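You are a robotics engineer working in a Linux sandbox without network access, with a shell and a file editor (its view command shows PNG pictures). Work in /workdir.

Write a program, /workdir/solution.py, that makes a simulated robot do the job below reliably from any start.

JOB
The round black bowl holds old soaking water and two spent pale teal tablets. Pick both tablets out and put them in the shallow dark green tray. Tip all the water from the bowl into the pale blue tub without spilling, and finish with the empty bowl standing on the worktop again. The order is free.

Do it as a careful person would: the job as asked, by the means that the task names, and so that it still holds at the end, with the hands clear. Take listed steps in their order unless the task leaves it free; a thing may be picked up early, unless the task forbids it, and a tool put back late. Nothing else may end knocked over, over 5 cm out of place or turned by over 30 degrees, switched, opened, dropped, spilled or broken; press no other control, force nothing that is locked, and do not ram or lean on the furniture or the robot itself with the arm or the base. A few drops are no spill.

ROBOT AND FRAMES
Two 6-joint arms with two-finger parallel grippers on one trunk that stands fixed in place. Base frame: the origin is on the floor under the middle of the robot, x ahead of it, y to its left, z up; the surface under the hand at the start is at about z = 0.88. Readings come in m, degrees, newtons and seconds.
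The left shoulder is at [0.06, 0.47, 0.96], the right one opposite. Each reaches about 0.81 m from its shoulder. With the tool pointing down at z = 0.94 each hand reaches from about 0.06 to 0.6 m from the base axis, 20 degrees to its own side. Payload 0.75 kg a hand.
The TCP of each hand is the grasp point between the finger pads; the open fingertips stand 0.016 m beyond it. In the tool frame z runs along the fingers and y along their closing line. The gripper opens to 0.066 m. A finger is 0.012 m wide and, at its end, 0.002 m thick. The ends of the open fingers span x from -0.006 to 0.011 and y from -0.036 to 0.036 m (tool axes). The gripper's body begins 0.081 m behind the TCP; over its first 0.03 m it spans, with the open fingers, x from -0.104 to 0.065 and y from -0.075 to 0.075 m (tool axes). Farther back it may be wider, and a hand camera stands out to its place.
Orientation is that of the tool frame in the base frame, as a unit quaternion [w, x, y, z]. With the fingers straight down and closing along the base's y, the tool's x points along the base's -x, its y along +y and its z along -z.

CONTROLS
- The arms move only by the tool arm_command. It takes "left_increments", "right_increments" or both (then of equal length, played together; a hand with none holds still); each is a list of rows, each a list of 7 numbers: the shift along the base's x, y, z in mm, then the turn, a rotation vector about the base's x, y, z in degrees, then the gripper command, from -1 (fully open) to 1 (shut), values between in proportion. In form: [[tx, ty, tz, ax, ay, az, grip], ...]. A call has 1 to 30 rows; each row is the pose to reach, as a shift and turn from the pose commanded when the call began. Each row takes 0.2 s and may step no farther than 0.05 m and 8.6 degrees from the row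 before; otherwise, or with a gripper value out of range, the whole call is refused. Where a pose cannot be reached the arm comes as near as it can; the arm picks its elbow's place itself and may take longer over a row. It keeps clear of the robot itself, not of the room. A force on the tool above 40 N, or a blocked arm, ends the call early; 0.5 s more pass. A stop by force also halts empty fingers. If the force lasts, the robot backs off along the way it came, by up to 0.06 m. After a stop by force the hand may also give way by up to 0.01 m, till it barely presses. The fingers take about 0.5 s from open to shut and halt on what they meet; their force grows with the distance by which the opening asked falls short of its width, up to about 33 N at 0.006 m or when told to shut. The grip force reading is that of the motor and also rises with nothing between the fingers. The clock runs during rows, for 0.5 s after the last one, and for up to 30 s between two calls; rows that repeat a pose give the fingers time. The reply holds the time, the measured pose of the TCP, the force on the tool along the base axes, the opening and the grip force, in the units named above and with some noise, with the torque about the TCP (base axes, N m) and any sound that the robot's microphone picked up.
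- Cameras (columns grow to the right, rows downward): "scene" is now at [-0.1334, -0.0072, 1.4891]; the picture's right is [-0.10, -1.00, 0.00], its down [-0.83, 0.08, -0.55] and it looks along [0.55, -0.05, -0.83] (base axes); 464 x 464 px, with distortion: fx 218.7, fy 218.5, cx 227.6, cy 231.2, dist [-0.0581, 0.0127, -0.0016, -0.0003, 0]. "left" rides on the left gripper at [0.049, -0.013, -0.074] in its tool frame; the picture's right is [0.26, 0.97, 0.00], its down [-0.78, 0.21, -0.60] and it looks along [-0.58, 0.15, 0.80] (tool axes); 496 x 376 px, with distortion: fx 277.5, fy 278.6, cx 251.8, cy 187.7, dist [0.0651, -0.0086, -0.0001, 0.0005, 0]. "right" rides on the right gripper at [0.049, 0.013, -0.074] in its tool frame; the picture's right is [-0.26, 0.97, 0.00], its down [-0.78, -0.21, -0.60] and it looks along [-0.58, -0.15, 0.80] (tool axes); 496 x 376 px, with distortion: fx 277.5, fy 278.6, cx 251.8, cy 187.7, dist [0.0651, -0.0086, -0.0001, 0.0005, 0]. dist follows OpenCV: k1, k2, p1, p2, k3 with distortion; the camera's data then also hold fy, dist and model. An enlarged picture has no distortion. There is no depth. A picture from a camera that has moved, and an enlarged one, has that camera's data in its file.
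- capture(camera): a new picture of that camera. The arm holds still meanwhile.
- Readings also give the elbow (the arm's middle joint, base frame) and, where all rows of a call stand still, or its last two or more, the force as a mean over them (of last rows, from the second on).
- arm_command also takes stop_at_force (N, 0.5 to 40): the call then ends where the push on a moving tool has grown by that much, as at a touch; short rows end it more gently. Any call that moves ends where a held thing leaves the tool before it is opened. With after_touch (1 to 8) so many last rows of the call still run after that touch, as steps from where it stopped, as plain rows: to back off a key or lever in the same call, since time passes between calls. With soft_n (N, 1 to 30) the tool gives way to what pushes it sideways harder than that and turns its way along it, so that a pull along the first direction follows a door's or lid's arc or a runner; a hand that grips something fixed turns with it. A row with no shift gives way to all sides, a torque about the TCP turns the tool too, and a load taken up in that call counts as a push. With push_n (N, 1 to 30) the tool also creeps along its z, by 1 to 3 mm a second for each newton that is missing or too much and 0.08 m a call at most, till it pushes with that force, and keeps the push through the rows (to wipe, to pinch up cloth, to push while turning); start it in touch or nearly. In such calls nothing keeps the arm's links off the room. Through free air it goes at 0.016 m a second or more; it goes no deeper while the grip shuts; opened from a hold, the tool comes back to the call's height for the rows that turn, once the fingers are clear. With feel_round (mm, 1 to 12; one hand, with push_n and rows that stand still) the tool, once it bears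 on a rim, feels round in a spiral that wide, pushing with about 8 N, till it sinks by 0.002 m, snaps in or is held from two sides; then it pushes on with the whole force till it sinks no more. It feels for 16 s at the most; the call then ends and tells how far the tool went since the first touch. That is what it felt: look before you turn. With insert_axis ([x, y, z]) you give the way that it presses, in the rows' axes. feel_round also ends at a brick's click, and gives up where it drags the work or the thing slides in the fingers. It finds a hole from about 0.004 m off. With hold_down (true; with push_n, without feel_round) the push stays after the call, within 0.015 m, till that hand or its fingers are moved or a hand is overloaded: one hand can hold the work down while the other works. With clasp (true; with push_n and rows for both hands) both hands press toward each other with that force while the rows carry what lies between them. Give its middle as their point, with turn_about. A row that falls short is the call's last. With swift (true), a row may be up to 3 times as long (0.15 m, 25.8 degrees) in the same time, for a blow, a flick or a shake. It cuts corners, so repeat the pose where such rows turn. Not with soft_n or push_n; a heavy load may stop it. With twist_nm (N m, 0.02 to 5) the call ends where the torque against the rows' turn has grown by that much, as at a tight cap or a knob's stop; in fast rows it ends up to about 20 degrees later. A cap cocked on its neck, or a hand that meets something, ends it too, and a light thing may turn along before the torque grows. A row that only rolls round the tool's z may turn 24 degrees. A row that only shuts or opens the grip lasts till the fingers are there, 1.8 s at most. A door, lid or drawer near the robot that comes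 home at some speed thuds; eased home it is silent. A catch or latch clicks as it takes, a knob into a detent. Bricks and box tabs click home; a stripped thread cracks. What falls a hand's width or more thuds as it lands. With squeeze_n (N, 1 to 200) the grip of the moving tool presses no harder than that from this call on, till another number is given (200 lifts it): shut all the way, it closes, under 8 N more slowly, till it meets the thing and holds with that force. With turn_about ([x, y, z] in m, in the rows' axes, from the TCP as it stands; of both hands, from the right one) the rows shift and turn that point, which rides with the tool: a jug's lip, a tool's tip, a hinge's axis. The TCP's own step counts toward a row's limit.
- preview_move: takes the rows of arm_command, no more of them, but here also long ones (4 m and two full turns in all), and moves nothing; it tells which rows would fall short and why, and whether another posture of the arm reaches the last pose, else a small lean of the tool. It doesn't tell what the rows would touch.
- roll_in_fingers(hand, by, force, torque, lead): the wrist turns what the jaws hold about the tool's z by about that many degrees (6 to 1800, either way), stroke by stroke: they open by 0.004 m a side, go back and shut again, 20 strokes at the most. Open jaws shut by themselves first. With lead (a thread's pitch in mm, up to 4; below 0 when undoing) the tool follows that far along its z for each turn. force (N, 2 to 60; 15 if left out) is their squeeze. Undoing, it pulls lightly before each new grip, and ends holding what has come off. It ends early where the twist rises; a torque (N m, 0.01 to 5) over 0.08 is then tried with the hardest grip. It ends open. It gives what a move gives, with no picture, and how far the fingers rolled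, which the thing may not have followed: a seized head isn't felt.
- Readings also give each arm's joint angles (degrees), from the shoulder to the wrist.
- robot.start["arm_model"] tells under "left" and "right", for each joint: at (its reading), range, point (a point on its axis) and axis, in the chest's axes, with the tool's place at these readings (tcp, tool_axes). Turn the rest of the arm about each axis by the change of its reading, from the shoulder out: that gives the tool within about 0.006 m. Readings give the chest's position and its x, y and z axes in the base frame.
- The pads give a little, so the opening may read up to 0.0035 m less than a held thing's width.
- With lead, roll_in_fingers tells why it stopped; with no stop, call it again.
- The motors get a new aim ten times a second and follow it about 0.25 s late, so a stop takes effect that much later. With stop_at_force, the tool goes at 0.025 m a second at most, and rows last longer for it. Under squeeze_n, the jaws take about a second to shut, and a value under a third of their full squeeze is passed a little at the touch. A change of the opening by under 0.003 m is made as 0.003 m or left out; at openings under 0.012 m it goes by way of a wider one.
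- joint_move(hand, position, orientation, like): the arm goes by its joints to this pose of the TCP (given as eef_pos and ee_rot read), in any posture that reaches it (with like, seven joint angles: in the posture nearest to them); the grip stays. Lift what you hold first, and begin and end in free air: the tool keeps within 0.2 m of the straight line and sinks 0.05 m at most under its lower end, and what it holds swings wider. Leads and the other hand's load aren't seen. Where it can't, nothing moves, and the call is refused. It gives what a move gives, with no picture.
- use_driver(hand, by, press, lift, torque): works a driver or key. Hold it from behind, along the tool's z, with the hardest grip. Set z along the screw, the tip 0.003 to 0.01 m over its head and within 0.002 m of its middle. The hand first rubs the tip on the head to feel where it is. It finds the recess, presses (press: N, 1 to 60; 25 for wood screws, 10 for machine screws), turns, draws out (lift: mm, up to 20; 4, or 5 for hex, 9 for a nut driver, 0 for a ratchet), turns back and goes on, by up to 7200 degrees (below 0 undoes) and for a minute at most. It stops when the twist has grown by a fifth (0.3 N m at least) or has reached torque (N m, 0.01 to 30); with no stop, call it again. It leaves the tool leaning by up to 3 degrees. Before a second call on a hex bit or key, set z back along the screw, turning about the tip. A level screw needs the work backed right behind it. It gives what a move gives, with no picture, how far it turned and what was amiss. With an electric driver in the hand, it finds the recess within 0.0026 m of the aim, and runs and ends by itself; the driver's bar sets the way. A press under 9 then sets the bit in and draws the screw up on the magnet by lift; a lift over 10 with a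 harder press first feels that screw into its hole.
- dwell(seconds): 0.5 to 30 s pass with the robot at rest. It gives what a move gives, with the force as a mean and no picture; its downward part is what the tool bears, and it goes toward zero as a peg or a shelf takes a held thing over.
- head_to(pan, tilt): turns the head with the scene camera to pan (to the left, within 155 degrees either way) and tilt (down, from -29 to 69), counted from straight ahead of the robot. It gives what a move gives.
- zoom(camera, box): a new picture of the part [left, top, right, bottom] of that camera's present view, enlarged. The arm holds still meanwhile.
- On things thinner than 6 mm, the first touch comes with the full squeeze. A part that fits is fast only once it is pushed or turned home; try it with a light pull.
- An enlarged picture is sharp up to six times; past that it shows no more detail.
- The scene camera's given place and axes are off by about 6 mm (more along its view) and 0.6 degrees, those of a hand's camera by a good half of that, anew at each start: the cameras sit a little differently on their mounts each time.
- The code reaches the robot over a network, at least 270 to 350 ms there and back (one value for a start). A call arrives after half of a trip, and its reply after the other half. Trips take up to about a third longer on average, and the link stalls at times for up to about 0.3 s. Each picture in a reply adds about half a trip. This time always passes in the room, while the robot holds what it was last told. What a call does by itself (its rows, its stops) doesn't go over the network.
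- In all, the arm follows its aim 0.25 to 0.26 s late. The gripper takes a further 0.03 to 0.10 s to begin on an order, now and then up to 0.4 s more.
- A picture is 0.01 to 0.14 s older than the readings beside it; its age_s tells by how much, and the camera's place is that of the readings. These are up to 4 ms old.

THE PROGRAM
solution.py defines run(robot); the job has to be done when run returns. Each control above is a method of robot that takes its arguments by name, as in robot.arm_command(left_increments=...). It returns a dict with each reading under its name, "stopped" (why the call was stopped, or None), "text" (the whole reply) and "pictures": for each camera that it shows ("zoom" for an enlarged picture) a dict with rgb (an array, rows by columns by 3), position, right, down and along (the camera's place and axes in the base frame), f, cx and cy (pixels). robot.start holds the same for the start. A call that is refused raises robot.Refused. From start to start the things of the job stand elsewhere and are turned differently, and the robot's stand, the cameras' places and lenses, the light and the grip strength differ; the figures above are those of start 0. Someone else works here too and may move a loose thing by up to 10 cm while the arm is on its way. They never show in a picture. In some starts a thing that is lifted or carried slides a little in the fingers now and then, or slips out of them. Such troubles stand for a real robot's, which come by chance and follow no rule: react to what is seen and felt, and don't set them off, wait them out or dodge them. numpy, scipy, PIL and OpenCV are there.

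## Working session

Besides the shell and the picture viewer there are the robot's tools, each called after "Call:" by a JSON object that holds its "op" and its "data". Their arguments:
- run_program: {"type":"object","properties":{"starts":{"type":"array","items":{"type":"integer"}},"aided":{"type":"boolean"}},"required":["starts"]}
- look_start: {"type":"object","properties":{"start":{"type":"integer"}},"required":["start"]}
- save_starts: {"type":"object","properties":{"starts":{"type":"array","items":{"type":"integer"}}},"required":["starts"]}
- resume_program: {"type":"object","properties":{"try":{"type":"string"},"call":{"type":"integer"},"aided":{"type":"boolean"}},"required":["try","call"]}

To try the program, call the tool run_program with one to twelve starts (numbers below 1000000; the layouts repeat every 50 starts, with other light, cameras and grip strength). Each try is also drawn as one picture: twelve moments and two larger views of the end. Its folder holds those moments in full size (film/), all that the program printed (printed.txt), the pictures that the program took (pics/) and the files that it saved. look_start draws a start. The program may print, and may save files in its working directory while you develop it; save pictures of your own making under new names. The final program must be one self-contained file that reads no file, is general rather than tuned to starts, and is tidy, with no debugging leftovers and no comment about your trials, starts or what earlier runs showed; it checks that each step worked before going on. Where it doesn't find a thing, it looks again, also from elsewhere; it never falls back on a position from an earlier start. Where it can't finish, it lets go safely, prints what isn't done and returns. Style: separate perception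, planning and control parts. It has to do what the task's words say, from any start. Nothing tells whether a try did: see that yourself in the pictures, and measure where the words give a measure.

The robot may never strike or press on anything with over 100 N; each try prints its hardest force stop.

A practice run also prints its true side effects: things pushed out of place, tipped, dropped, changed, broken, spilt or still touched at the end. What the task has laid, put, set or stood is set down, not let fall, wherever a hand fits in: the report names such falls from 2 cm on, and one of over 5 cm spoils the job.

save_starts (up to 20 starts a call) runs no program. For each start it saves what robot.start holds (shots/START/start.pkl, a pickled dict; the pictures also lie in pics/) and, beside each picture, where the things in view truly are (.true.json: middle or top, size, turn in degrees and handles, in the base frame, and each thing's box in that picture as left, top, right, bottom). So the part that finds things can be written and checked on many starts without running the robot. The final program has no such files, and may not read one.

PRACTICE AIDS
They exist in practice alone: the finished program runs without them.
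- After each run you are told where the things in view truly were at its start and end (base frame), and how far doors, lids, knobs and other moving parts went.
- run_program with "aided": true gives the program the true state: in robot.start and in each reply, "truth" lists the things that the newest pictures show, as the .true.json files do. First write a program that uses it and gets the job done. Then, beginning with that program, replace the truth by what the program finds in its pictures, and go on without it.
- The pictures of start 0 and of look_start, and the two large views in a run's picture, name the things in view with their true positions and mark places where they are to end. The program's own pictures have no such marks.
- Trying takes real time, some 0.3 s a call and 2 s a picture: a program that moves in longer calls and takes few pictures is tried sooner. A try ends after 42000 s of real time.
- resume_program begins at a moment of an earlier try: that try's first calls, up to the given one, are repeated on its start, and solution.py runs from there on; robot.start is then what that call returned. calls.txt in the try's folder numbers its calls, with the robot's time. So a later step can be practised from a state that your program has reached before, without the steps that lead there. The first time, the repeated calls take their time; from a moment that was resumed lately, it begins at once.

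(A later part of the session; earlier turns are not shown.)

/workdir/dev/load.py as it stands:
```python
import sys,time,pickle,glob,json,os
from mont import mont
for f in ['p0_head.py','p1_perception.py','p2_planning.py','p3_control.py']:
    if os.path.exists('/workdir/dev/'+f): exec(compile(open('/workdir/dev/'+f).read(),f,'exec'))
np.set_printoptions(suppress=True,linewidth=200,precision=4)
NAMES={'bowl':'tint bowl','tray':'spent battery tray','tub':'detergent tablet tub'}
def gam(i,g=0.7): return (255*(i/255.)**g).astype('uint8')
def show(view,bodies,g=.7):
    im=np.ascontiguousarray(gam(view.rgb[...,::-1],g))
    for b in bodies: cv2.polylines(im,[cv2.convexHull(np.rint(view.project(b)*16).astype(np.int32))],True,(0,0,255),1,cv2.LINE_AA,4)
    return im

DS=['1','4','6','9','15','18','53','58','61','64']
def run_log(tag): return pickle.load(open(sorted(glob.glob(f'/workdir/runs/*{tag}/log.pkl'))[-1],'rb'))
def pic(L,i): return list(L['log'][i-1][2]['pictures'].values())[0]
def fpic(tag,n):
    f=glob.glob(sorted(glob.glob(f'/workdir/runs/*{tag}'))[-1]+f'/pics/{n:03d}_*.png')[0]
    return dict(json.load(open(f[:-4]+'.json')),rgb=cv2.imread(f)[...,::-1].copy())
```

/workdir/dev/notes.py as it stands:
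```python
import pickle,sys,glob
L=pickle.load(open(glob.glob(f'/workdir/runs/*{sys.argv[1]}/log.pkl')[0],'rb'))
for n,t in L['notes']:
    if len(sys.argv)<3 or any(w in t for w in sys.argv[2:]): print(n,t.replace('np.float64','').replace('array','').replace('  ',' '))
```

```bash
cd /workdir/dev; cat p3_control.py
```

```text
# ------------------------------------------------------------------------------------- control

HEAD_POSES = ((0, 47), (12, 42), (-12, 52))
PINCHES = [(side, lean) for side in (1, -1) for lean in range(-30, 31, 10)]
TABLET_SQUEEZE, FULL_SQUEEZE = 12, 200
SURE = 0.85             # the support with which a fit is trusted on its own
NUDGE = 0.008           # a vessel that seems to have moved less than this stands where it stood
MOST_SETBACKS = 10


class Arm:
    """One arm, driven in true poses: the error of its readings is learnt from the looks of its camera."""

    def __init__(self, robot, hand):
        self.robot, self.hand = robot, hand
        self.reach, self.calibration = Reach(hand), Calibration(hand)
        self.take(robot.start)
        self.grip, self.parked = -1.0, False
        self.nominal = self.reading.inverse() @ View(robot.start["pictures"][hand]).pose
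        self.mount, self.mount_support = self.nominal, 0.0

    def take(self, reply):
        self.reading, self.gap = read_pose(reply, self.hand), reply[self.hand + "_finger_gap"]
        self.upward_force = reply[self.hand + "_force"][2]

    @property
    def pose(self):
        return self.calibration.true(self.reading)

    @property
    def tip(self):
        return self.pose.apply(TIP)

    @property
    def parts(self):
        forearm = self.reach.forearm(self.pose)[[0, -1], None] + np.stack(combinations(*[(-0.03, 0.03)] * 3), -1)
        return [self.pose.apply(HAND_BODY), self.pose.apply(both_fingers(self.gap, 0.07)), forearm.reshape(-1, 3)]

    def send(self, poses, **options):
        """Plays one row for each pose, counted from where the hand is."""
        rows = [[*(goal.position - self.reading.position) * 1000, *turn_between(self.reading.axes, goal.axes), self.grip]
                for goal in map(self.calibration.as_read, poses)]
        reply = self.robot.arm_command(**{self.hand + "_increments": rows}, **options)
        self.take(reply)
        self.parked = False
        if reply["stopped"]:
            raise Trouble(f"the {self.hand} arm was stopped: {reply['stopped']}")

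    def follow(self, waypoints, step=0.025, step_angle=5.0, batch=20):
        """Moves through waypoints in rows of at most step and step_angle, and aims anew after each batch of rows."""
        poses = [self.reach.pulled_in(pose) for start, end in zip([self.pose, *waypoints], waypoints)
                 for pose in glide(start, end, step, step_angle)]
        for first in range(0, len(poses), batch):
            rows = glide(self.pose, poses[first], 1.3 * step, 1.3 * step_angle) + poses[first + 1:first + batch]
            if len(rows) >= 30:
                raise Trouble(f"the {self.hand} arm does not follow its path")
            self.send(rows + rows[-1:])

    def go(self, goal, tolerance=0.006, **pace):
        """Moves to a goal, and corrects for the give of the joints."""
        goal = self.reach.pulled_in(goal)
        for _ in range(4):
            self.follow([goal], **pace)
            if np.linalg.norm(goal.position - self.pose.position) < tolerance:
                break

    def rise(self, level, way=UP):
        """Draws back along a way until the fingertips are at a level."""
        if self.tip[2] < level - 0.006:
            self.go(self.pose.moved(way / way[2] * (level - self.tip[2])), step=0.012)

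    def travel(self, goal):
        """Goes to a goal with the fingertips above all vessels."""
        level = RIM_LEVEL + 0.035
        self.rise(level)
        goal = goal.moved(max(level - goal.apply(TIP)[2], 0) * UP)
        self.follow(self.reach.route(self.pose, goal, 0.025), step=0.03, step_angle=5.5)

    def lower(self, goal, way=UP, beyond=0.0):
        """Steps down the line through a goal till it is beyond it or bears on something; tells the height left."""
        friction = None
        height = self.pose.position[2] - goal.position[2]
        for _ in range(int(height / 0.005) + 14):
            if height < 0.001 - beyond:
                break
            step = float(np.clip(0.4 * height, 0.003, 0.008))
            self.follow([goal.moved(way / way[2] * (height - step))])
            before, height = height, self.pose.position[2] - goal.position[2]
            if before - height > 0.35 * step:
                friction = max(friction or 5.0, self.upward_force)
            elif self.upward_force > (friction + 2.5 if friction else 15.0):
                break
        return height

    def set_gap(self, gap, **options):
        self.grip = 1 - 2 * gap / FULL_GAP
        self.send([self.pose] * 4, **options)

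    def look(self, worktop):
        """A view from the hand camera. Where it shows enough of the worktop, it corrects the hand's pose."""
        view = View(self.robot.capture(camera=self.hand)["pictures"][self.hand])
        self.reading = view.pose @ self.nominal.inverse()
        view = view.seen_from(self.pose @ self.mount)
        located = worktop.locate(view)
        if located is not None:
            view = located
            if self.gap > FULL_GAP - 0.001:
                mount, support = calibrate_mount(view, self.nominal, self.gap)
                if support > max(self.mount_support + 0.02, 0.4):
                    self.mount, self.mount_support = mount, support
            self.calibration.learn(self.reading, view.pose, self.mount)
            self.reach.shoulder = SHOULDERS[self.hand] + self.calibration.offsets[6:]
        in_the_way = [finger_points(self.gap, side, (0, 0.06)) for side in (-1, 1)]
        if self.grip == 1:
            in_the_way.append(SHAPES["tablet"] * [1.4, 1.4, 1] + TIP - TABLET_HEIGHT * UP)
        return view.balance(worktop.bare).blinded([self.pose.apply(body) for body in in_the_way])

    def park(self):
        if not self.parked:
            self.rise(RIM_LEVEL + 0.035)
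            self.grip = -1.0
            self.travel(Pose(np.array([0.3, SHOULDERS[self.hand][1], 1.16]), DOWN))
            self.parked = True


class Head:
    """The scene camera."""

    def __init__(self, robot):
        self.robot, self.offset, self.bare, self.wide = robot, np.zeros(3), MIDDLE, None

    def corrected(self, picture):
        view = View(picture)
        return view.seen_from(view.pose.moved(view.pose.axes @ self.offset)).balance(self.bare)

    def overview(self, pan, tilt):
        self.robot.head_to(pan=pan, tilt=tilt)
        self.wide = self.corrected(self.robot.capture(camera="scene")["pictures"]["scene"])
        return self.wide

    def close_up(self, point, spread):
        """An enlarged picture around a point; spread is half its width over its distance."""
        half = spread * self.wide.lens[0, 0]
        middle = np.clip(self.wide.project(point), half, np.array(self.wide.rgb.shape[1::-1]) - half)
        box = [int(value) for value in (*middle - half, *middle + half)]
        return self.corrected(self.robot.zoom(camera="scene", box=box)["pictures"]["zoom"])

    def work_area(self):
        return self.close_up(np.array([0.45, 0.02, WORKTOP]), 0.45)


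class Job:
    """The steps of the job. After a setback it puts down what it holds, looks afresh and goes on."""

    def __init__(self, robot):
        self.robot, self.head = robot, Head(robot)
        self.arms = [Arm(robot, hand) for hand in HANDS]
        self.worktop = self.scene = None
        self.tiles, self.releases = [], []  # close-ups of the worktop; where things left a hand out of turn
        self.carrier = self.hold = None     # the arm that carries something; its pose on the bowl if it is that
        self.tablets_placed = self.poured = self.bowl_stands = False
        self.setbacks = self.vain_searches = 0

    @property
    def left_to_do(self):
        steps = {"putting both tablets in the tray": self.tablets_placed, "emptying the bowl into the tub": self.poured,
                 "standing the empty bowl on the worktop": self.bowl_stands}
        return [step for step, done in steps.items() if not done]

    def do(self):
        while self.left_to_do and self.setbacks < MOST_SETBACKS:
            try:
                self.let_go()
                self.survey()
                self.move_tablets()
                if not self.poured:
                    self.empty_bowl()
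                self.check_result()
            except (Trouble, self.robot.Refused) as trouble:
                print("Setback:", trouble)
                self.setbacks += 1
        try:
            self.let_go()
        except (Trouble, self.robot.Refused) as trouble:
            print("Could not clear the hands:", trouble)
        print("Not done: " + "; ".join(self.left_to_do) if self.left_to_do else "Done.")

    # Looking

    def survey(self):
        """Finds the vessels and maps the worktop, with the hands parked."""
        vessels = dict.fromkeys(VESSELS)
        for pan, tilt in np.roll(HEAD_POSES, -(self.setbacks // 3), 0).tolist():
            wide = self.head.overview(pan, tilt)
            bowl = find_vessel(wide, "bowl")
            if bowl is not None:
                self.head.offset = self.head.offset + range_error(self.head.close_up(bowl.foot + 0.03 * UP, 0.15), bowl)
                view = self.head.work_area()
                vessels = {name: find_vessel(view, name) or find_vessel(wide, name) for name in VESSELS}
                if all(vessels.values()):
                    break
        else:
            raise Trouble("could not find the " + " or the ".join(name for name in VESSELS if not vessels[name]))
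        self.tiles = [self.head.close_up(np.array([0.45, y, WORKTOP]), 0.27) for y in (0, 0.3, -0.3)]
        self.worktop = WorktopMap(self.tiles)
        self.head.bare = self.worktop.bare
        self.scene = Scene(vessels, self.worktop)

    def use(self, arm):
        """Readies an arm: the other one is parked, and its camera has seen its fingers over bare worktop."""
        for other in self.arms:
            if other is not arm:
                other.park()
        spots = self.scene.free_spots(0.04)
        for x, share in ((0.38, 0.55), (0.42, 0.3), (0.36, 0.75)):
            if not arm.mount_support:
                self.aim(arm, min(spots, key=lambda spot: np.linalg.norm(spot[:2] - [x, share * arm.reach.shoulder[1]])))
                arm.look(self.worktop)
        if not arm.mount_support:
            raise Trouble(f"the {arm.hand} camera does not make out the worktop")
        return arm

    @property
    def distance(self):
        """From how far a hand camera looks; it varies after setbacks."""
        return (0.2, 0.24, 0.18)[self.setbacks % 3]

    def aim(self, arm, target, near=None):
        """Points the camera of an open hand at a target."""
        pose = plan_look(arm.reach, arm.mount, target, self.distance, near).pose
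        if pose is None:
            raise Trouble(f"the {arm.hand} camera cannot be brought near enough")
        arm.rise(RIM_LEVEL + 0.035)
        arm.grip = -1.0
        arm.travel(pose)

    def observe(self, arm, name):
        """Looks with a hand at a vessel, if one is named, and at the tablets; tells how far the vessel has moved."""
        view, known = arm.look(self.worktop), self.scene.vessels.get(name)
        if known is not None:
            vessel = find_vessel(view, name, known)
            if vessel is not None and (vessel.support > SURE or known.distance(vessel.foot) < NUDGE):
                self.scene.update(vessel)
            elif not self.anything_moved() and has_left(view, known):
                raise Trouble(f"the {name} is not where it was")
        self.scene.note_tablets(name, self.tablets_seen(view, name))
        return 0.0 if known is None else known.distance(self.scene.vessels[name].foot)

    def tablets_seen(self, view, name, least_support=0.6):
        """The tablets that a view shows in a vessel or, with no name, on the worktop, where they need more support."""
        if name is None:
            view = view.blinded([vessel.points for vessel in self.scene.vessels.values()])
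            found = find_tablets(view, ndimage.binary_dilation(self.scene.free, iterations=5) & NEAR, WORKTOP)
            found = [tablet for tablet in found if tablet.support > least_support]
        else:
            found = find_tablets(view, self.scene.vessels[name].outside_by(COARSE.at(WORKTOP)) < -0.01, WORKTOP + FLOOR)
        return [tablet for tablet in found if self.scene.holder(tablet.foot) == name]

    def inspect(self, place):
        """Looks from above into the vessel at a place, or at the worktop there, with the hand that can do it best."""
        name = self.scene.holder(place)

        def target():
            return np.r_[place[:2], WORKTOP + 0.015] if name is None else self.scene.vessels[name].middle

        def fitness(arm):
            return (plan_look(arm.reach, arm.mount, target(), self.distance).score
                    - 20 * np.linalg.norm(target() - arm.reach.shoulder) - 10 * arm.parked)

        arm = max(self.arms, key=fitness)
        for _ in range(3 if np.isfinite(fitness(arm)) else 0):
            self.aim(self.use(arm), target())
            if self.observe(arm, name) < 0.03:
                break

    def anything_moved(self):
        """Follows the vessels with the scene camera, past the arms and what they carry."""
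        parts = [part for arm in self.arms for part in arm.parts]
        if self.hold is not None:
            parts.append(self.carried_bowl.apply(SHAPES["bowl"]))
        view, moved = self.head.work_area().blinded(parts), False
        for name, known in list(self.scene.vessels.items()):
            if name == "bowl" and self.hold is not None:
                continue
            vessel = find_vessel(view, name, known)
            if vessel is not None and vessel.support > SURE:
                moved |= self.scene.update(vessel) > NUDGE
            elif has_left(view, known) and (vessel is None or known.distance(vessel.foot) > NUDGE):
                raise Trouble(f"the {name} is not where it was")
        return moved

    # The tablets

    def likely_places(self):
        """Where tablets may lie, the likeliest first; last come the spots that the vessels hide from the scene camera."""
        vessels = self.scene.vessels
        yield from self.releases[-1:]
        yield vessels["bowl"].foot
        for tile in self.tiles:
            yield from (tablet.foot for tablet in self.tablets_seen(tile, None, 0.5))
        yield from (vessels[name].foot for name in BOX_SIZES)
        for vessel in list(vessels.values()):
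            yield vessel.foot + 0.09 * unit((vessel.foot - self.worktop.eye) * [1, 1, 0])

    def find_all_tablets(self):
        self.scene.tablets = self.tablets_seen(self.head.close_up(self.scene.vessels["tray"].foot, 0.15), "tray")
        for place in self.likely_places():
            if len(self.scene.tablets) >= 2:
                break
            self.inspect(place)

    def move_tablets(self):
        """Takes to the tray all tablets that can be found and reached."""
        self.find_all_tablets()
        if len(self.scene.tablets) < 2 and self.vain_searches < 3:
            self.vain_searches += 1
            raise Trouble("a tablet is nowhere to be seen")
        for _ in range(8):
            waiting = [tablet for tablet in self.scene.tablets if self.scene.holder(tablet.foot) != "tray"]
            options = [(arm, tablet, plan_pick(self.scene, arm.reach, tablet)) for arm in self.arms for tablet in waiting]
            options = [(arm, tablet, pick) for arm, tablet, pick in options if pick.pose is not None
                       and plan_place(self.scene, arm.reach, tray_spots(self.scene), pick.pose).pose is not None]
            if options:
                arm, tablet, pick = max(options, key=lambda option: option[2].score + 0.002 * (not option[0].parked))
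                if self.pick_tablet(self.use(arm), tablet, pick.pose):
                    self.place_tablet(arm)
            elif any(self.scene.vessels["bowl"].outside_by(tablet.foot) < 0.03 for tablet in waiting):
                self.bring_bowl_nearer("tray")
                self.inspect(self.scene.vessels["bowl"].foot)
            else:
                self.tablets_placed = len(self.scene.tablets_in("tray")) >= 2
                return
        raise Trouble("the tablets did not get into the tray")

    def sight_tablet(self, arm, tablet, slack):
        """The tablet as a hand sees it now, or None if it is no longer within slack of its place."""
        place = tablet.foot.copy()
        self.observe(arm, self.scene.holder(place))
        return next((tablet for tablet in self.scene.tablets if tablet.distance(place) < slack), None)

    def pick_tablet(self, arm, tablet, grasp):
        """Takes a tablet; False if it has moved so far that the grasp must be planned again."""
        self.aim(arm, tablet.foot + 0.025 * UP, grasp.axes)
        tablet = self.sight_tablet(arm, tablet, 0.012)
        grasp = tablet and plan_pick(self.scene, arm.reach, tablet, grasp.axes).pose
        if grasp is None:
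            return False
        arm.set_gap(TABLET_GAP)
        arm.follow([tips_at(grasp, RIM_LEVEL + 0.015)], step=0.012)
        aimed = tablet.foot.copy()
        tablet = self.sight_tablet(arm, tablet, 0.006)
        if tablet is None:
            return False
        grasp, way = grasp.moved(tablet.foot - aimed), -grasp.axes[:, 2]
        if arm.lower(grasp, way, beyond=0.002) > 0.004:
            arm.rise(RIM_LEVEL + 0.02, way)
            raise Trouble("the fingers did not get down to the tablet")
        arm.set_gap(0.0, squeeze_n=TABLET_SQUEEZE)
        if not 0.004 < arm.gap < 0.028:
            arm.set_gap(TABLET_GAP)
            arm.rise(RIM_LEVEL + 0.02, way)
            raise Trouble("the fingers missed the tablet")
        self.carrier = arm
        self.scene.tablets.remove(tablet)
        arm.rise(RIM_LEVEL + 0.01, way)
        return True

    def carry_tablet(self, spots, grasp):
        """Takes the held tablet low over the best of some spots; gives the pose in which to let it go."""
        arm = self.carrier
        place = plan_place(self.scene, arm.reach, spots, grasp).pose
        if place is None:
            raise Trouble("there is no place within reach for the tablet")
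        arm.follow(tablet_route(self.scene, arm.reach, arm.pose, place), step=0.012, batch=2)
        return place

    def place_tablet(self, arm):
        grasp = arm.pose
        for _ in range(4):
            place = self.carry_tablet(tray_spots(self.scene), grasp)
            moved = self.observe(arm, "tray")
            if moved < NUDGE and self.scene.tablet_clearance(place.apply(holding_points(0.01))) > 0:
                break
        else:
            raise Trouble("the tray does not stay in one place")
        before = len(self.scene.tablets_in("tray"))
        self.set_tablet_down(arm, place)
        self.aim(arm, self.scene.vessels["tray"].foot, place.axes)
        self.observe(arm, "tray")
        if len(self.scene.tablets_in("tray")) <= before:
            raise Trouble("the tablet does not show in the tray")

    def set_tablet_down(self, arm, place):
        if arm.gap < 0.004:
            raise Trouble("the tablet has left the fingers")
        if arm.lower(place) > 0.015:
            raise Trouble("something is in the way of the tablet")
        arm.set_gap(TABLET_GAP + 0.003)
        self.carrier = None

    # The bowl

    def plan_hold(self, purpose):
        """The arm, hold and bowl pose that suit taking the bowl to the pose that purpose(reach, hold) chooses."""
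        spot, options = self.scene.vessels["bowl"].foot[None], []
        for arm, (side, lean) in itertools.product(self.arms, PINCHES):
            hold = pinch(side, lean)
            goal = purpose(arm.reach, hold)
            taking = goal.pose and plan_standing(self.scene, arm.reach, hold, spot, towards=bearing(goal.pose.axes[:, 0]))
            if taking and taking.pose and can_carry(arm.reach, hold, taking.pose, goal.pose):
                options.append((taking.score + goal.score - 0.0003 * abs(lean), arm, hold, taking.pose))
        return max(options, key=lambda option: option[0], default=[None])[1:]

    def take_bowl(self, purpose):
        """Pinches the bowl's rim and lifts it; gives its pose before that, or None if no hold suits the purpose."""
        for _ in range(4):
            plan = self.plan_hold(purpose)
            if not plan:
                return None
            arm, hold, bowl = plan
            self.aim(self.use(arm), bowl.position + 0.03 * UP, (bowl @ hold).axes)
            moved = self.observe(arm, "bowl")
            bowl = plan_standing(self.scene, arm.reach, hold, self.scene.vessels["bowl"].foot[None],
                                 towards=bearing(bowl.axes[:, 0]), turns=np.arange(-20, 21, 5)).pose
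            if moved < 0.03 and bowl is not None:
                arm.set_gap(RIM_GAP)
                arm.travel(bowl @ hold)
                arm.follow([(bowl @ hold).moved((PINCH_DEPTH + 0.02) * UP)], step=0.012)
                arm.look(self.worktop)
                if not self.anything_moved():
                    break
        else:
            raise Trouble("the bowl does not stay in one place")
        if arm.lower(bowl @ hold) > 0.006:
            raise Trouble("the fingers did not get over the bowl's rim")
        arm.set_gap(0.0, squeeze_n=FULL_SQUEEZE)
        self.carrier, self.hold = arm, hold
        self.check_hold()
        return bowl

    @property
    def carried_bowl(self):
        return self.carrier.pose @ self.hold.inverse()

    def check_hold(self):
        if self.carrier.gap < 0.0003:
            raise Trouble("the bowl is not in the fingers")

    def right_bowl(self):
        """Brings the carried bowl upright if it is tipped; gives its bearing."""
        if self.carried_bowl.axes[2, 2] < 0.985:
            self.carrier.follow(righting_route(self.carrier.reach, self.hold, self.carried_bowl), step=0.015, batch=6)
        return bearing(self.carried_bowl.axes[:, 0])

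    def carry_bowl(self, bowl):
        """Lifts the upright bowl to carrying height and takes it over a pose."""
        route = bowl_route(self.carrier.reach, self.hold, self.carried_bowl, bowl)
        self.carrier.go(route[0], step=0.012)
        self.check_hold()
        self.carrier.follow(route, step=0.018, batch=4)
        self.check_hold()

    def free_stand(self, reach, hold, wanted, slack=0.0, towards=0.0):
        """A free place for the bowl within slack of a wanted point, or else as near to it as can be."""
        spots = self.scene.free_spots(BOWL_RADIUS + 0.014, ["bowl"])[::5]
        cost = (np.maximum(np.linalg.norm((spots - wanted)[:, :2], axis=1) - slack, 0)
                + 0.1 * self.scene.vessels["bowl"].distance(spots))
        nearest = np.argsort(cost)[:300]
        return plan_standing(self.scene, reach, hold, spots[nearest], cost[nearest], towards, np.arange(-180, 180, 30))

    def stand_bowl(self, bowl=None, wanted=None, slack=0.0):
        """Sets the carried bowl down in a given pose or, without one or if it is taken, on a free place."""
        arm, hold = self.carrier, self.hold
        wanted = self.scene.vessels["bowl"].foot if wanted is None else wanted
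        for _ in range(3):
            towards = self.right_bowl()
            bowl = bowl or self.free_stand(arm.reach, hold, wanted, slack, towards).pose
            if bowl is None:
                break
            self.carry_bowl(bowl)
            with contextlib.suppress(Trouble):      # a vessel that is out of sight must not keep the bowl in the air
                self.anything_moved()
            if all(self.scene.vessels[name].outside_by(bowl.position) > BOWL_RADIUS + 0.004 for name in BOX_SIZES):
                arm.follow([(bowl @ hold).moved(0.04 * UP)], step=0.01)
                if arm.lower(bowl @ hold, beyond=0.012) < 0.022:
                    arm.set_gap(RIM_GAP)
                    self.carrier = self.hold = None
                    self.scene.update(Thing("bowl", bowl.position))
                    arm.rise(RIM_LEVEL + 0.035)
                    return
                self.scene.free &= Thing("bowl", bowl.position).outside_by(COARSE.xy) > 0
            bowl = None
        raise Trouble("there is no free place for the bowl")

    def bring_bowl_nearer(self, name):
        """Moves the bowl well within reach of the arm that serves a vessel best."""
        wanted = min(SHOULDERS.values(), key=self.scene.vessels[name].distance)
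        slack = 0.45 if name == "tray" else 0.6
        if self.take_bowl(lambda reach, hold: self.free_stand(reach, hold, wanted, slack)) is None:
            raise Trouble("the bowl is out of reach")
        arm = self.carrier
        self.stand_bowl(wanted=wanted, slack=slack)
        arm.park()
        self.anything_moved()

    def empty_bowl(self):
        def start_of_pour(reach, hold):
            pour = plan_pour(self.scene, reach, hold)
            return Choice(pour.pose and pour.pose[0], pour.score)

        for _ in range(3):
            stand = self.take_bowl(start_of_pour)
            if stand is not None:
                break
            self.bring_bowl_nearer("tub")
        else:
            raise Trouble("no hand can take the bowl to the tub")
        self.pour(self.carrier)
        self.stand_bowl(stand)

    def pour(self, arm):
        """Tips the bowl a little, checks the tub once more, and then tips it past level in a smooth sweep."""
        for _ in range(4):
            bowls = plan_pour(self.scene, arm.reach, self.hold, self.right_bowl()).pose
            if bowls is None or not can_carry(arm.reach, self.hold, self.carried_bowl, bowls[0]):
                raise Trouble("the tub is out of reach")
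            tools = bowls @ self.hold
            self.carry_bowl(bowls[0])
            arm.follow(tools[:READY + 1], step=0.01, step_angle=3.1, batch=3)
            arm.look(self.worktop)
            arm.go(tools[READY], step=0.01)
            if not self.anything_moved():
                arm.go(tools[READY + 1], tolerance=0.004, step=0.005)
                if not self.anything_moved():
                    break
        else:
            raise Trouble("the tub does not stay in one place")
        arm.follow(tools[READY + 2:READY + 5], step_angle=3.5, batch=1)
        self.check_hold()
        arm.follow(tools[READY + 6::2], step_angle=6.5, batch=7)
        self.robot.dwell(seconds=3)
        self.poured = True

    # The end

    def check_result(self):
        """Looks at everything afresh, with the hands parked."""
        for arm in self.arms:
            arm.park()
        self.anything_moved()
        view = self.head.close_up(self.scene.vessels["bowl"].foot + 0.03 * UP, 0.15)
        bowl = find_vessel(view, "bowl", self.scene.vessels["bowl"])
        if bowl is None:
            raise Trouble("the bowl does not stand where it was set down")
        self.find_all_tablets()
        self.tablets_placed = len(self.scene.tablets_in("tray")) >= 2
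        self.poured = self.bowl_stands = not holds_water(view, bowl)
        if self.left_to_do:
            raise Trouble("the last look does not bear out " + self.left_to_do[0])

    def let_go(self):
        """Sets down whatever is carried, and parks both hands."""
        arm = self.carrier
        if arm and self.hold is not None and arm.gap >= 0.0003:
            self.stand_bowl()
        elif arm and self.hold is None and arm.gap > 0.004:
            spots = self.scene.free_spots(0.05)[::20]
            cost = (np.linalg.norm(spots[:, :2] - [0.36, 0.55 * arm.reach.shoulder[1]], axis=1)
                    + (self.scene.vessels["tray"].distance(spots) < 0.2))
            self.set_tablet_down(arm, self.carry_tablet(spots[np.argsort(cost)[:60]], arm.pose))
        elif arm:
            arm.set_gap(RIM_GAP)
        if arm:
            self.releases.append(arm.tip)
        self.carrier = self.hold = None
        for arm in self.arms:
            arm.park()


def run(robot):
    Job(robot).do()
```

```bash
cd /workdir/dev; cat calls.py tr.py dev_log.py; python calls.py 025_start4 140 165 left
```

```text
# calls.py RUN lo hi hand : per-call rows, readings, truth of held things
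from load import *
L=run_log(sys.argv[1]); h=sys.argv[4]; last=read_pose(L["start"],h)
for i,(n,k,o) in enumerate(L['log']):
    if h+'_eef_pos' not in o: 
        if int(sys.argv[2])<=i+1<=int(sys.argv[3]): print(i+1,n)
        continue
    p=read_pose(o,h)
    if int(sys.argv[2])<=i+1<=int(sys.argv[3]):
        rows=np.array(k.get(h+'_increments',np.zeros((1,7))))
        near=[t for t in o['truth'] if t['name'] in('cleaning tablet','tint bowl') and np.linalg.norm(np.array(t['centre'])-p.position)<.085]
        T=' '.join('%s%s t%.0f'%(t['name'][-4:],(np.array(t['centre'])*1000).round().astype(int),t['tilt']) for t in near)
        print(i+1,'t%.1f'%o['clock'],len(rows),'cmd',rows[-1,:6].round().astype(int),'miss',((p.position-last.position)*1000-rows[-1,:3]).round().astype(int),'at',(p.position*1000).round().astype(int),'gap %.1f'%(o[h+'_finger_gap']*1000),'F',np.round(o[h+'_force']).astype(int),T,(o['stopped'] or '')[:50],o.get('sound',''))
    last=p
# tr.py RUN [lo hi] : changes of the true places during a run
import pickle,sys,glob,numpy as np
L=pickle.load(open(sorted(glob.glob(f'/workdir/runs/*{sys.argv[1]}/log.pkl'))[-1],'rb'))
lo,hi=(int(sys.argv[2]),int(sys.argv[3])) if len(sys.argv)>3 else (0,9999)
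S={'tint bowl':'bowl','spent battery tray':'tray','detergent tablet tub':'tub','cleaning tablet':'tab'}
last={}
for i,(n,k,o) in enumerate(L['log']):
    out=[]; cur={}
    for t in o.get('truth',[]):
        if t['name'] in S: cur.setdefault(S[t['name']],[]).append(np.r_[t['centre'],t['tilt']/3000])
    for key,vs in cur.items():
        for v in vs:
            if not any(np.abs(v-w).max()<.0016 for w in last.get(key,[])):
                out.append('%s(%.0f %.0f %.0f%s)'%(key,*v[:3]*1000,' t%.0f'%(v[3]*3000) if v[3] else '')); 
                l=last.setdefault(key,[])
                if len(l)>=(2 if key=='tab' else 1):
                    others=[w for w in l if not any(u is not v and np.abs(u-w).max()<.0016 for u in vs)] or l
                    w=min(others,key=lambda w:np.abs(v-w).max()); last[key]=l=[u for u in l if u is not w]
                l.append(v)
    if out and lo<=i+1<=hi: print(i+1,n[:4],*out,end=' | ')
print()


import pickle
class Logged:
    def __init__(s,r): s.r=r; s.start=r.start; s.Refused=r.Refused; s.log=[]; s.notes=[]
    def __getattr__(s,n):
        def f(**k):
            o=getattr(s.r,n)(**k); s.log.append((n,k,o)); return o
        return f
def _fmt(x):
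    if isinstance(x,Thing): return '%s(%.4f %.4f y%.0f s%.2f)'%(x.name,*x.foot[:2],x.yaw,x.support)
    if isinstance(x,(list,tuple)): return '['+' '.join(map(_fmt,x))+']'
    if isinstance(x,Pose): return 'P%s yaw%.0f lean%.0f'%(x.position.round(4),bearing(-x.axes[:,0]),lean_of(x)) if x.position.ndim==1 else 'Poses'
    if isinstance(x,(float,np.ndarray)): return str(np.round(x,4))
    return type(x).__name__ if isinstance(x,(View,Arm)) else str(x)
def note(*a): LOG.notes.append((len(LOG.log),' '.join(map(_fmt,a))))
def _wrap(owner,name,after):
    g=globals(); f=g[name] if owner is None else getattr(owner,name)
    def w(*a,**k):
        try: r=f(*a,**k)
        except Trouble as e: note(name,'TROUBLE',str(e)[:150]); raise
        note(name,*after(r,*a)); return r
    if owner is None: g[name]=w
    else: setattr(owner,name,w)
_wrap(None,'find_vessel',lambda r,v,n,*a:[n,r])
_wrap(None,'find_tablets',lambda r,*a:[r])
_wrap(None,'has_left',lambda r,v,t:[t.name,bool(r)])
_wrap(None,'holds_water',lambda r,*a:[bool(r)])
_wrap(WorktopMap,'locate',lambda r,*a:[r is not None])
_wrap(None,'range_error',lambda r,*a:[r])
_wrap(Arm,'look',lambda r,s,*a:[s.hand,(s.calibration.error(s.reading)*[[1000],[1]]).ravel().round(1),'off',(s.calibration.offsets*np.r_[[1]*6,[1000]*3]).round(1),'rest',(s.calibration.unexplained*np.r_[[1000]*3,1,1,1]).round(1),'mount',((s.mount.position-s.nominal.position)*1000).round(1),float(s.mount_support)])
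_wrap(Arm,'lower',lambda r,s,g,*a:[s.hand,'miss',((s.pose.position-g.position)*1000).round(1),'F',s.upward_force,g,'margin',float(s.reach.margin(g))])
_wrap(Arm,'set_gap',lambda r,s,g:[s.hand,g,'->',s.gap])
for _n in ('pick_tablet','place_tablet','take_bowl','stand_bowl','pour','check_result','survey','move_tablets','bring_bowl_nearer','anything_moved'): _wrap(Job,_n,lambda r,*a:[r])
_run=run
MOST_SETBACKS=6
def run(robot):
    global LOG
    LOG=Logged(robot)
    try: _run(LOG)
    finally:
        if 'replay' not in vars(type(robot)): pickle.dump(dict(start=robot.start,log=LOG.log,notes=LOG.notes),open('log.pkl','wb'))
140 t219.6 4 cmd [0 0 0 0 0 0] miss [ 1 -1 -1] at [401 217 935] gap 2.2 F [ 3 -2  8] bowl[405 168 911] t1  
141 t222.1 8 cmd [-1  0 76  0  0 -1] miss [  0   1 -20] at [400 217 990] gap 2.2 F [ -1   0 -10] bowl[404 169 965] t2  
142 t223.5 3 cmd [ 0 -1 20 -1 -2  0] miss [1 0 1] at [ 401  217 1011] gap 2.2 F [  1  -1 -10] bowl[406 168 987] t1  
143 t225.4 5 cmd [ -2 -34  -1   0   0   0] miss [-1  2 14] at [ 398  185 1025] gap 2.2 F [-14  11 -10] bowl[ 404  136 1002] t3  
144 t227.4 5 cmd [  0 -46 -14   1   2   0] miss [ 0 -2  0] at [ 397  137 1011] gap 2.2 F [-16  15  -9] bowl[403  88 986] t1  
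145 t229.2 5 cmd [ -1 -43   0   0   0   0] miss [1 1 0] at [ 397   95 1011] gap 2.2 F [-16  18 -10] bowl[402  45 986] t1  
146 t230.7 3 cmd [ -2 -24   0   0   0   0] miss [ 0  0 -1] at [ 396   71 1010] gap 2.2 F [-19  20 -10] bowl[401  21 985] t1  
147 zoom
148 t233.2 5 cmd [  0   0 -34   0   0   0] miss [ 1 -2  5] at [397  70 981] gap 2.2 F [ 4 -5  6] bowl[402  20 956] t1  
149 t234.4 2 cmd [-1  2 -8  0  0  0] miss [-2  0 -1] at [394  72 972] gap 2.2 F [ 2 -2  5] bowl[399  22 947] t1  
150 t235.7 2 cmd [ 2  0 -8  0  0  0] miss [ 0 -1  2] at [396  71 966] gap 2.2 F [ 4 -5  7] bowl[401  21 941] t1  
151 t236.9 2 cmd [ 0  1 -8  0  0  0] miss [ 0  0 -1] at [396  72 957] gap 2.2 F [ 4 -5  6] bowl[401  22 932] t1  
152 t238.2 2 cmd [ 0  0 -8  0  0  0] miss [ 0  0 -2] at [396  72 947] gap 2.2 F [-2  2  1] bowl[401  22 922] t1  
153 t239.5 2 cmd [ 0  0 -4  0  0  0] miss [0 0 2] at [396  72 944] gap 2.2 F [ 0 -1  5] bowl[401  22 919] t1  
154 t240.7 2 cmd [ 0  0 -3  0  0  0] miss [1 0 1] at [397  71 942] gap 2.2 F [ 3 -4  6] bowl[401  21 917] t1  
155 t242.0 2 cmd [-1  0 -3  0  0  0] miss [ 0  0 -1] at [397  72 938] gap 2.2 F [ 3 -4  5] bowl[401  22 914] t1  
156 t243.3 2 cmd [ 0  0 -3  0  0  0] miss [1 1 1] at [397  73 936] gap 2.2 F [ 2 -1  4] bowl[402  23 911] t1  
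157 t244.6 2 cmd [-1 -1 -3  0  0  0] miss [ 0 -1  2] at [396  71 936] gap 2.2 F [ 6 -7 11] bowl[401  21 911] t1  
158 t246.5 4 cmd [0 0 0 0 0 0] miss [ 0  0 -2] at [397  72 934] gap 26.2 F [0 1 4] bowl[401  21 910] t0  
159 t248.7 7 cmd [-1  0 61  0  0 -1] miss [ -2   1 -18] at [394  72 977] gap 26.2 F [-8  8 -9] bowl[401  21 910] t0  
160 t250.2 3 cmd [ 2 -1 18 -1 -2  0] miss [ 1 -2 -6] at [397  69 989] gap 26.2 F [-2  3 -9]   
161 t251.5 2 cmd [-1  2  6  0 -1  0] miss [ 2 -1  3] at [398  70 998] gap 26.2 F [ 15 -15   2]   
162 t256.4 20 cmd [-99 389 162   7  -2  -2] miss [ 3 -1 15] at [ 302  459 1175] gap 66.0 F [  1  -2 -10]   
163 zoom
164 t261.9 1 cmd [0 0 0 0 0 0] miss [0 1 2] at [ 302  460 1177] gap 66.0 F [ 3 -2 -4]   
165 capture
```

```bash
cd /workdir/dev; python calls.py 025_start4 172 218 right
```

```text
172 capture
173 zoom
174 t284.9 2 cmd [-1 -1 -8  0  0  0] miss [ 0 -1 -6] at [371 -12 960] gap 26.0 F [ 7 10  4] bowl[401  21 910] t0  
175 t286.1 2 cmd [-1  1 -8  0  0  0] miss [ 1 -1  1] at [371 -11 954] gap 26.0 F [7 8 6] bowl[401  21 910] t0  
176 t287.4 2 cmd [-1  1 -8  0  0  0] miss [ 0 -1  0] at [370 -11 945] gap 26.0 F [ 6 10  5] bowl[401  21 910] t0  
177 t288.6 2 cmd [ 0  1 -7  0  0  0] miss [ 0  0 -1] at [370 -11 937] gap 26.0 F [ 7 10  5] bowl[401  21 910] t0  
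178 t289.8 2 cmd [ 0  0 -4  0  0  0] miss [0 0 3] at [370 -11 937] gap 26.0 F [2 0 3] bowl[401  21 910] t0  
179 t291.1 2 cmd [ 0  0 -3  0  0  0] miss [-2  1  3] at [368 -10 936] gap 26.0 F [-3 -4  2] bowl[401  21 910] t0  
180 t292.4 2 cmd [ 2 -1 -3  0  0  0] miss [-1  0  0] at [369 -10 933] gap 26.0 F [ -9 -12   0] bowl[401  21 910] t0  
181 t293.6 2 cmd [ 1  0 -3  0  0  0] miss [0 0 0] at [370 -11 930] gap 26.0 F [ -7 -10   1] bowl[401  21 910] t0  
182 t294.9 2 cmd [ 0  0 -3  0  0  0] miss [3 2 2] at [372  -9 930] gap 26.0 F [3 3 7] bowl[401  21 910] t0  
183 t296.1 2 cmd [-3 -2 -3  0  0  0] miss [ 1 -1 -2] at [371 -11 925] gap 26.0 F [3 5 6] bowl[401  21 910] t0  
184 t298.0 4 cmd [0 0 0 0 0 0] miss [0 0 0] at [371 -11 924] gap 3.6 F [-2 -2  4] bowl[404  21 910] t0  
185 t300.6 8 cmd [ 0  1 79  0  0 -3] miss [  0  -2 -15] at [370 -12 989] gap 3.6 F [-3 -5 -4] bowl[404  18 974] t2  
186 t302.1 3 cmd [ 0  2 15  1 -1  0] miss [ 1  1 -8] at [371  -9 996] gap 3.6 F [ 0 -1 -6] bowl[405  21 981] t1  
187 t303.4 2 cmd [-1 -1  8  1  0  0] miss [ 1  3 -3] at [ 371   -7 1000] gap 3.6 F [18 26  6] bowl[405  22 986] t1  
188 t305.2 5 cmd [  3 -44   3  -1   0  12] miss [0 1 5] at [ 374  -51 1008] gap 3.6 F [19 22  5] bowl[400 -14 994] t1  
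189 t307.1 5 cmd [  6 -54  -5  -1   0  16] miss [0 1 3] at [ 379 -103 1006] gap 3.6 F [16 18  1] bowl[394 -59 992] t2  
190 t308.9 5 cmd [  7 -50  -3  -1   0  16] miss [1 0 3] at [ 387 -154 1006] gap 3.6 F [15 13  0] bowl[ 389 -107  992] t2  
191 t310.8 5 cmd [  6 -45  -3  -1   0  16] miss [-1  0  1] at [ 392 -199 1004] gap 3.6 F [11  8 -2] bowl[ 380 -152  990] t2  
192 t312.7 5 cmd [  9 -29   0  -1   0  16] miss [-2 -2  5] at [ 398 -230 1009] gap 3.6 F [-8 -5 -8] bowl[ 375 -188  994] t1  
193 t314.6 5 cmd [13 11 -5 -1  0 16] miss [ 0 -2  8] at [ 411 -221 1013] gap 3.0 F [-17 -11  -8] bowl[ 379 -186  996] t3  
194 t316.2 4 cmd [  0   2 -24  -1   1   0] miss [1 0 5] at [ 412 -219  994] gap 3.0 F [3 0 6] bowl[ 379 -185  977] t4  
195 t317.9 4 cmd [17 13 -2  3 -3  0] miss [-3  0 -5] at [ 426 -206  987] gap 3.0 F [-10  -7  -3] bowl[ 394 -171  970] t1  
196 t319.5 4 cmd [22 13  8  4 -4  0] miss [ 0 -1 -1] at [ 448 -194  994] gap 3.0 F [-18 -10  -5] bowl[ 417 -158  977] t5  
197 t321.2 4 cmd [20 14  3  3 -3  0] miss [ 0  0 -1] at [ 468 -179  996] gap 3.0 F [-19 -12  -5] bowl[ 439 -142  979] t9  
198 t322.8 4 cmd [21 13  4  3 -3  0] miss [ 2  0 -1] at [ 491 -166  998] gap 3.0 F [-15 -10  -4] bowl[ 462 -128  982] t14  
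199 t324.5 4 cmd [20 13  3  3 -3  0] miss [-2 -1  0] at [ 509 -153 1001] gap 3.0 F [-21 -13  -7] bowl[ 482 -115  986] t18  
200 t326.2 4 cmd [24 14  1  3 -4  0] miss [ 0  0 -1] at [ 532 -138 1001] gap 3.0 F [-22 -13  -7] bowl[ 506 -100  987] t23  
201 t327.7 3 cmd [10  6  2  2 -2  0] miss [1 1 0] at [ 543 -131 1003] gap 3.0 F [7 5 6] bowl[518 -92 990] t26  
202 capture
203 t329.7 2 cmd [-2 -1  0  0  0  0] miss [ 1  0 -2] at [ 543 -132 1001] gap 3.0 F [10  6  5] bowl[518 -93 987] t26  
204 zoom
205 t332.9 8 cmd [ -3  -1 -31   2  -2   1] miss [  0   1 -20] at [ 540 -132  950] gap 3.0 F [24 16  2] bowl[516 -93 937] t26  
206 t334.9 6 cmd [ 0 -1 20  1 -2  0] miss [ 0  0 -1] at [ 541 -133  969] gap 3.0 F [15  8 -3] bowl[516 -93 956] t29  
207 zoom
208 t336.9 2 cmd [-1  0  0  2 -2  0] miss [0 1 2] at [ 540 -132  971] gap 3.0 F [24 15  2] bowl[516 -92 959] t32  
209 t338.1 2 cmd [-2 -2 -3  2 -2  0] miss [0 0 0] at [ 538 -134  968] gap 3.0 F [23 14  0] bowl[515 -94 956] t34  
210 t339.3 2 cmd [-1  0 -1  2 -2  0] miss [ 0 -1  1] at [ 537 -136  968] gap 3.0 F [21 14  0] bowl[515 -95 958] t38  
211 t341.8 8 cmd [-31 -13 -13  30 -29   3] miss [ 0  1 11] at [ 506 -147  966] gap 2.3 F [12  6 -4] bowl[ 495 -107  971] t78  
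212 t343.5 4 cmd [-15 -11  10  12 -12   1] miss [ 0 -1 15] at [ 491 -159  992] gap 2.2 F [3 2 6] bowl[ 480 -122 1002] t97  
213 t347.3 1 cmd [0 0 0 0 0 0] miss [ 0  0 -1] at [ 491 -159  990] gap 2.2 F [0 0 5] bowl[ 480 -122 1000] t97  
214 t349.6 7 cmd [ 18  11  13 -15  14  -1] miss [ -1  -3 -25] at [ 508 -151  979] gap 2.2 F [  0  -1 -11] bowl[ 495 -111  982] t74  
215 t352.1 8 cmd [ 18  11  37 -14  13  -1] miss [ 0 -1 19] at [ 526 -141 1035] gap 2.2 F [-15  -8  -4] bowl[ 507  -99 1030] t56  
216 t354.3 7 cmd [ 13   6 -14 -15  16  -2] miss [1 0 1] at [ 540 -134 1021] gap 2.2 F [-20 -12  -9] bowl[ 516  -94 1010] t33  
217 t356.6 7 cmd [-33 -21  -4 -13  13  -1] miss [  4   2 -18] at [ 511 -153 1000] gap 2.2 F [17 11  0] bowl[ 483 -116  985] t13  
218 t359.0 8 cmd [-75 -48  10 -10  10  -1] miss [0 1 7] at [ 436 -200 1017] gap 2.2 F [21 13  3] bowl[ 404 -165 1000] t0  
```

```bash
cd /workdir/dev; cat pics.py t48.py; python tr.py 025_start4 185 260 | cut -c1-1500; python notes.py 025_start4 | awk '$1>=184' | cut -c1-220 | head -40; python - <<'E'
from load import *
L=run_log('025_start4')
for t in L['log'][203-1][2]['truth']: print({k:t[k] for k in t if k!='box'})
E
```

```text
import pickle,sys,glob,cv2,numpy as np
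from mont import mont
L=pickle.load(open(glob.glob(f'/workdir/runs/*{sys.argv[1]}/log.pkl')[0],'rb'))
lo,hi=int(sys.argv[2]),int(sys.argv[3]); cams=sys.argv[4].split(','); sc=float(sys.argv[5]) if len(sys.argv)>5 else .8
ims=[]
for i,(n,k,o) in enumerate(L['log']):
    for c,p in o['pictures'].items():
        if lo<=i+1<=hi and (c in cams or cams==['all']):
            im=cv2.resize((255*(p['rgb'][...,::-1]/255.)**.75).astype('uint8'),None,fx=sc,fy=sc,interpolation=cv2.INTER_AREA); cv2.putText(im,str(i+1),(4,18),0,.6,(0,255,255),2); ims.append(im)
cv2.imwrite('/workdir/dev/v.png',mont(ims,min(len(ims),int(1900/ims[0].shape[1]),int(np.ceil(len(ims)**.5*1.3)))))
# true lip path in the tub frame during pours
from load import *
for tag in sys.argv[1:]:
    L=run_log(tag); rows=[]
    for i,(n,k,o) in enumerate(L['log']):
        T={t['name']:t for t in o.get('truth',[])}
        if 'tint bowl' in T and n=='arm_command' and T['tint bowl']['tilt']>45:
            h='right' if 'right_increments' in k else 'left'
            if NAMES['tub'] in T: tub=T[NAMES['tub']]
            rows.append((i+1,o['clock'],T['tint bowl'],read_pose(o,h),tub))
    top=int(np.argmax([r[2]['tilt'] for r in rows])); rows=rows[:top+1]
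    ax=turn_between(rows[0][3].axes,rows[-1][3].axes); d=unit(np.cross(ax,UP)*[1,1,0])
    tub=rows[0][4]; a=heading(np.array(float(tub['yaw']))); a*=np.sign(a@d); F=np.array([a,np.cross(UP,a),UP])
    print(tag,'dir vs tub axis %.0f'%bearing(F@d),'tub size',tub['size'],'heading %.0f'%bearing(d))
    s=''
    for i,t,b,p,tub in rows[::2]:
        th=np.radians(b['tilt']); z=UP*np.cos(th)+d*np.sin(th); x=d*np.cos(th)-UP*np.sin(th)
        lip=np.array(b['centre'])+.030*z+.0515*x-np.r_[tub['centre'][:2],WORKTOP+FLOOR]
        s+=' t%d:%s'%(b['tilt'],(F@lip*1000).round().astype(int))
    print(s)
185 arm_ bowl(404 18 974 t2) | 186 arm_ bowl(405 21 981 t1) | 187 arm_ bowl(405 22 986 t1) | 188 arm_ bowl(400 -14 994 t1) | 189 arm_ bowl(394 -59 992 t2) | 190 arm_ bowl(389 -107 992 t2) | 191 arm_ bowl(380 -152 990 t2) | 192 arm_ bowl(375 -188 994 t1) | 193 arm_ bowl(379 -186 996 t3) | 194 arm_ bowl(379 -185 977 t4) | 195 arm_ bowl(394 -171 970 t1) | 196 arm_ bowl(417 -158 977 t5) | 197 arm_ bowl(439 -142 979 t9) | 198 arm_ bowl(462 -128 982 t14) | 199 arm_ bowl(482 -115 986 t18) | 200 arm_ bowl(506 -100 987 t23) | 201 arm_ bowl(518 -92 990 t26) | 203 arm_ bowl(518 -93 987 t26) | 205 arm_ bowl(516 -93 937 t26) | 206 arm_ bowl(516 -93 956 t29) | 208 arm_ bowl(516 -92 959 t32) | 209 arm_ bowl(515 -94 956 t34) | 210 arm_ bowl(515 -95 958 t38) | 211 arm_ bowl(495 -107 971 t78) | 212 arm_ bowl(480 -122 1002 t97) | 213 dwel bowl(480 -122 1000 t97) | 214 arm_ bowl(495 -111 982 t74) | 215 arm_ bowl(507 -99 1030 t56) | 216 arm_ bowl(516 -94 1010 t33) | 217 arm_ bowl(483 -116 985 t13) | 218 arm_ bowl(404 -165 1000) | 219 arm_ bowl(370 -190 990 t8) | 221 arm_ bowl(369 -190 987 t8) | 222 arm_ bowl(374 -162 992 t8) | 223 arm_ bowl(383 -115 993 t7) | 224 arm_ bowl(392 -67 988 t7) | 225 arm_ bowl(397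 -26 987 t7) | 226 arm_ bowl(405 20 988 t7) | 228 arm_ bowl(404 23 956 t8) | 229 arm_ bowl(403 20 945 t7) | 230 arm_ bowl(404 20 935 t7) | 231 arm_ bowl(404 19 925 t7) | 232 arm_ bowl(405 21 926 t8) | 233 arm_ bowl(403 21 922 t8) | 235 arm_ bowl(403 21 916 t8) | 238 arm_ bowl(404 22 914 t6) | 
184 set_gap right 0.0 -> 0.0036
184 take_bowl P[0.4034 0.0292 0.88 ] yaw43 lean-0
202 locate False
202 look right [3.4 5.8 4.5 2.5 1.5 0. ] off [-0.4 -0.5 0.5 2.8 -0.2 -0.4 6.4 3.3 -0.8] rest [ 0.7 -1.9 0.9 0.  0.4 -0.2] mount [-1.8 -2.  2.6] 0.6586
204 find_vessel tray tray(0.6333 0.0805 y175 s1.00)
204 find_vessel tub tub(0.4887 -0.1153 y44 s1.00)
204 anything_moved False
207 find_vessel tray tray(0.6333 0.0806 y175 s1.00)
207 find_vessel tub tub(0.4889 -0.1151 y44 s1.00)
207 anything_moved False
213 pour None
227 find_vessel tray tray(0.6335 0.0803 y175 s0.70)
227 has_left tray False
227 find_vessel tub tub(0.4929 -0.1174 y38 s0.75)
227 has_left tub False
227 anything_moved False
238 lower right miss [ 0.6 0.7 -1.6] F 10.1 P[ 0.372 -0.0062 0.932 ] yaw-45 lean-10 margin 0.0441
239 set_gap right 0.026 -> 0.0263
242 stand_bowl None
245 find_vessel bowl bowl(0.4052 0.0310 y-0 s0.97)
245 find_vessel tray tray(0.6333 0.0805 y175 s1.00)
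245 find_vessel tub tub(0.4891 -0.1149 y43 s1.00)
245 anything_moved False
246 find_vessel bowl bowl(0.4044 0.0305 y-0 s0.99)
247 find_tablets [tablet(0.6228 0.1007 y0 s1.00) tablet(0.6410 0.0698 y0 s0.90)]
247 holds_water False
247 check_result None
{'name': 'cleaning tablet', 'centre': [0.642, 0.06, 0.887], 'size': [0.024, 0.024, 0.007], 'yaw': 148.0, 'tilt': 0, 'foot_top_z': [0.884, 0.891]}
{'name': 'spent battery tray', 'centre': [0.632, 0.071, 0.895], 'size': [0.11, 0.12, 0.03], 'yaw': 175.0, 'tilt': 0, 'foot_top_z': [0.88, 0.91]}
{'name': 'cleaning tablet', 'centre': [0.623, 0.092, 0.887], 'size': [0.024, 0.024, 0.007], 'yaw': 172.0, 'tilt': 0, 'foot_top_z': [0.884, 0.891]}
{'name': 'tint bowl', 'centre': [0.518, -0.093, 0.987], 'size': [0.104, 0.099, 0.06], 'yaw': -60.0, 'tilt': 26, 'foot_top_z': [0.934, 1.04]}
{'name': 'detergent tablet tub', 'centre': [0.489, -0.125, 0.897], 'size': [0.14, 0.11, 0.035], 'yaw': -137.0, 'tilt': 0, 'foot_top_z': [0.88, 0.915]}
{'name': 'heated hair brush', 'centre': [0.648, -0.23, 0.901], 'size': [0.27, 0.058, 0.036], 'yaw': -90.0, 'tilt': 0, 'foot_top_z': [0.883, 0.919]}
{'name': 'heat mat', 'centre': [0.648, -0.23, 0.881], 'size': [0.3, 0.09, 0.003], 'yaw': -90.0, 'tilt': 0, 'foot_top_z': [0.88, 0.883]}
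{'name': 'powder compact lid', 'centre': [0.753, -0.02, 0.895], 'handles': [[0.72, -0.025, 0.895]], 'moves': 'turns', 'axis': [-0.14, 0.99, 0.0], 'pivot': [0.786, -0.015, 0.891], 'now': -0.0, 'shut_open': [0.0, 125.0]}
{'name': 'powder compact', 'centre': [0.753, -0.02, 0.885], 'size': [0.066, 0.066, 0.011], 'yaw': -82.0, 'tilt': 0, 'foot_top_z': [0.88, 0.891]}
{'name': 'nail buffer', 'centre': [0.837, -0.26, 0.893], 'size': [0.115, 0.026, 0.026], 'yaw': 0.0, 'tilt': 0, 'foot_top_z': [0.88, 0.906]}
{'name': 'scrub disc', 'centre': [0.878, -0.14, 0.932], 'moves': 'turns', 'axis': [0.0, 0.0, 1.0], 'pivot': [0.878, -0.14, 0.932], 'now': -0.0, 'shut_open': [0.0, 360.0]}
{'name': 'brush washer', 'centre': [0.875, -0.14, 0.945], 'size': [0.112, 0.118, 0.13], 'yaw': -90.0, 'tilt': 0, 'foot_top_z': [0.88, 1.01]}
{'name': 'nail buffer switch', 'centre': [0.866, -0.26, 0.911], 'handles': [[0.866, -0.26, 0.913]], 'moves': 'slides', 'axis': [-1.0, 0.0, 0.0], 'now': 0.0, 'shut_open': [0.0, 0.013]}
{'name': 'press-on nail holder', 'centre': [0.628, 0.23, 0.894], 'size': [0.104, 0.026, 0.028], 'yaw': -90.0, 'tilt': 0, 'foot_top_z': [0.88, 0.908]}
{'name': 'wig stand', 'centre': [0.828, -0.4, 1.048], 'size': [0.17, 0.17, 0.336], 'yaw': -90.0, 'tilt': 0, 'foot_top_z': [0.88, 1.216]}
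{'name': 'comb', 'centre': [0.633, -0.5, 0.883], 'size': [0.17, 0.036, 0.006], 'yaw': -90.0, 'tilt': 2, 'foot_top_z': [0.879, 0.886]}
```

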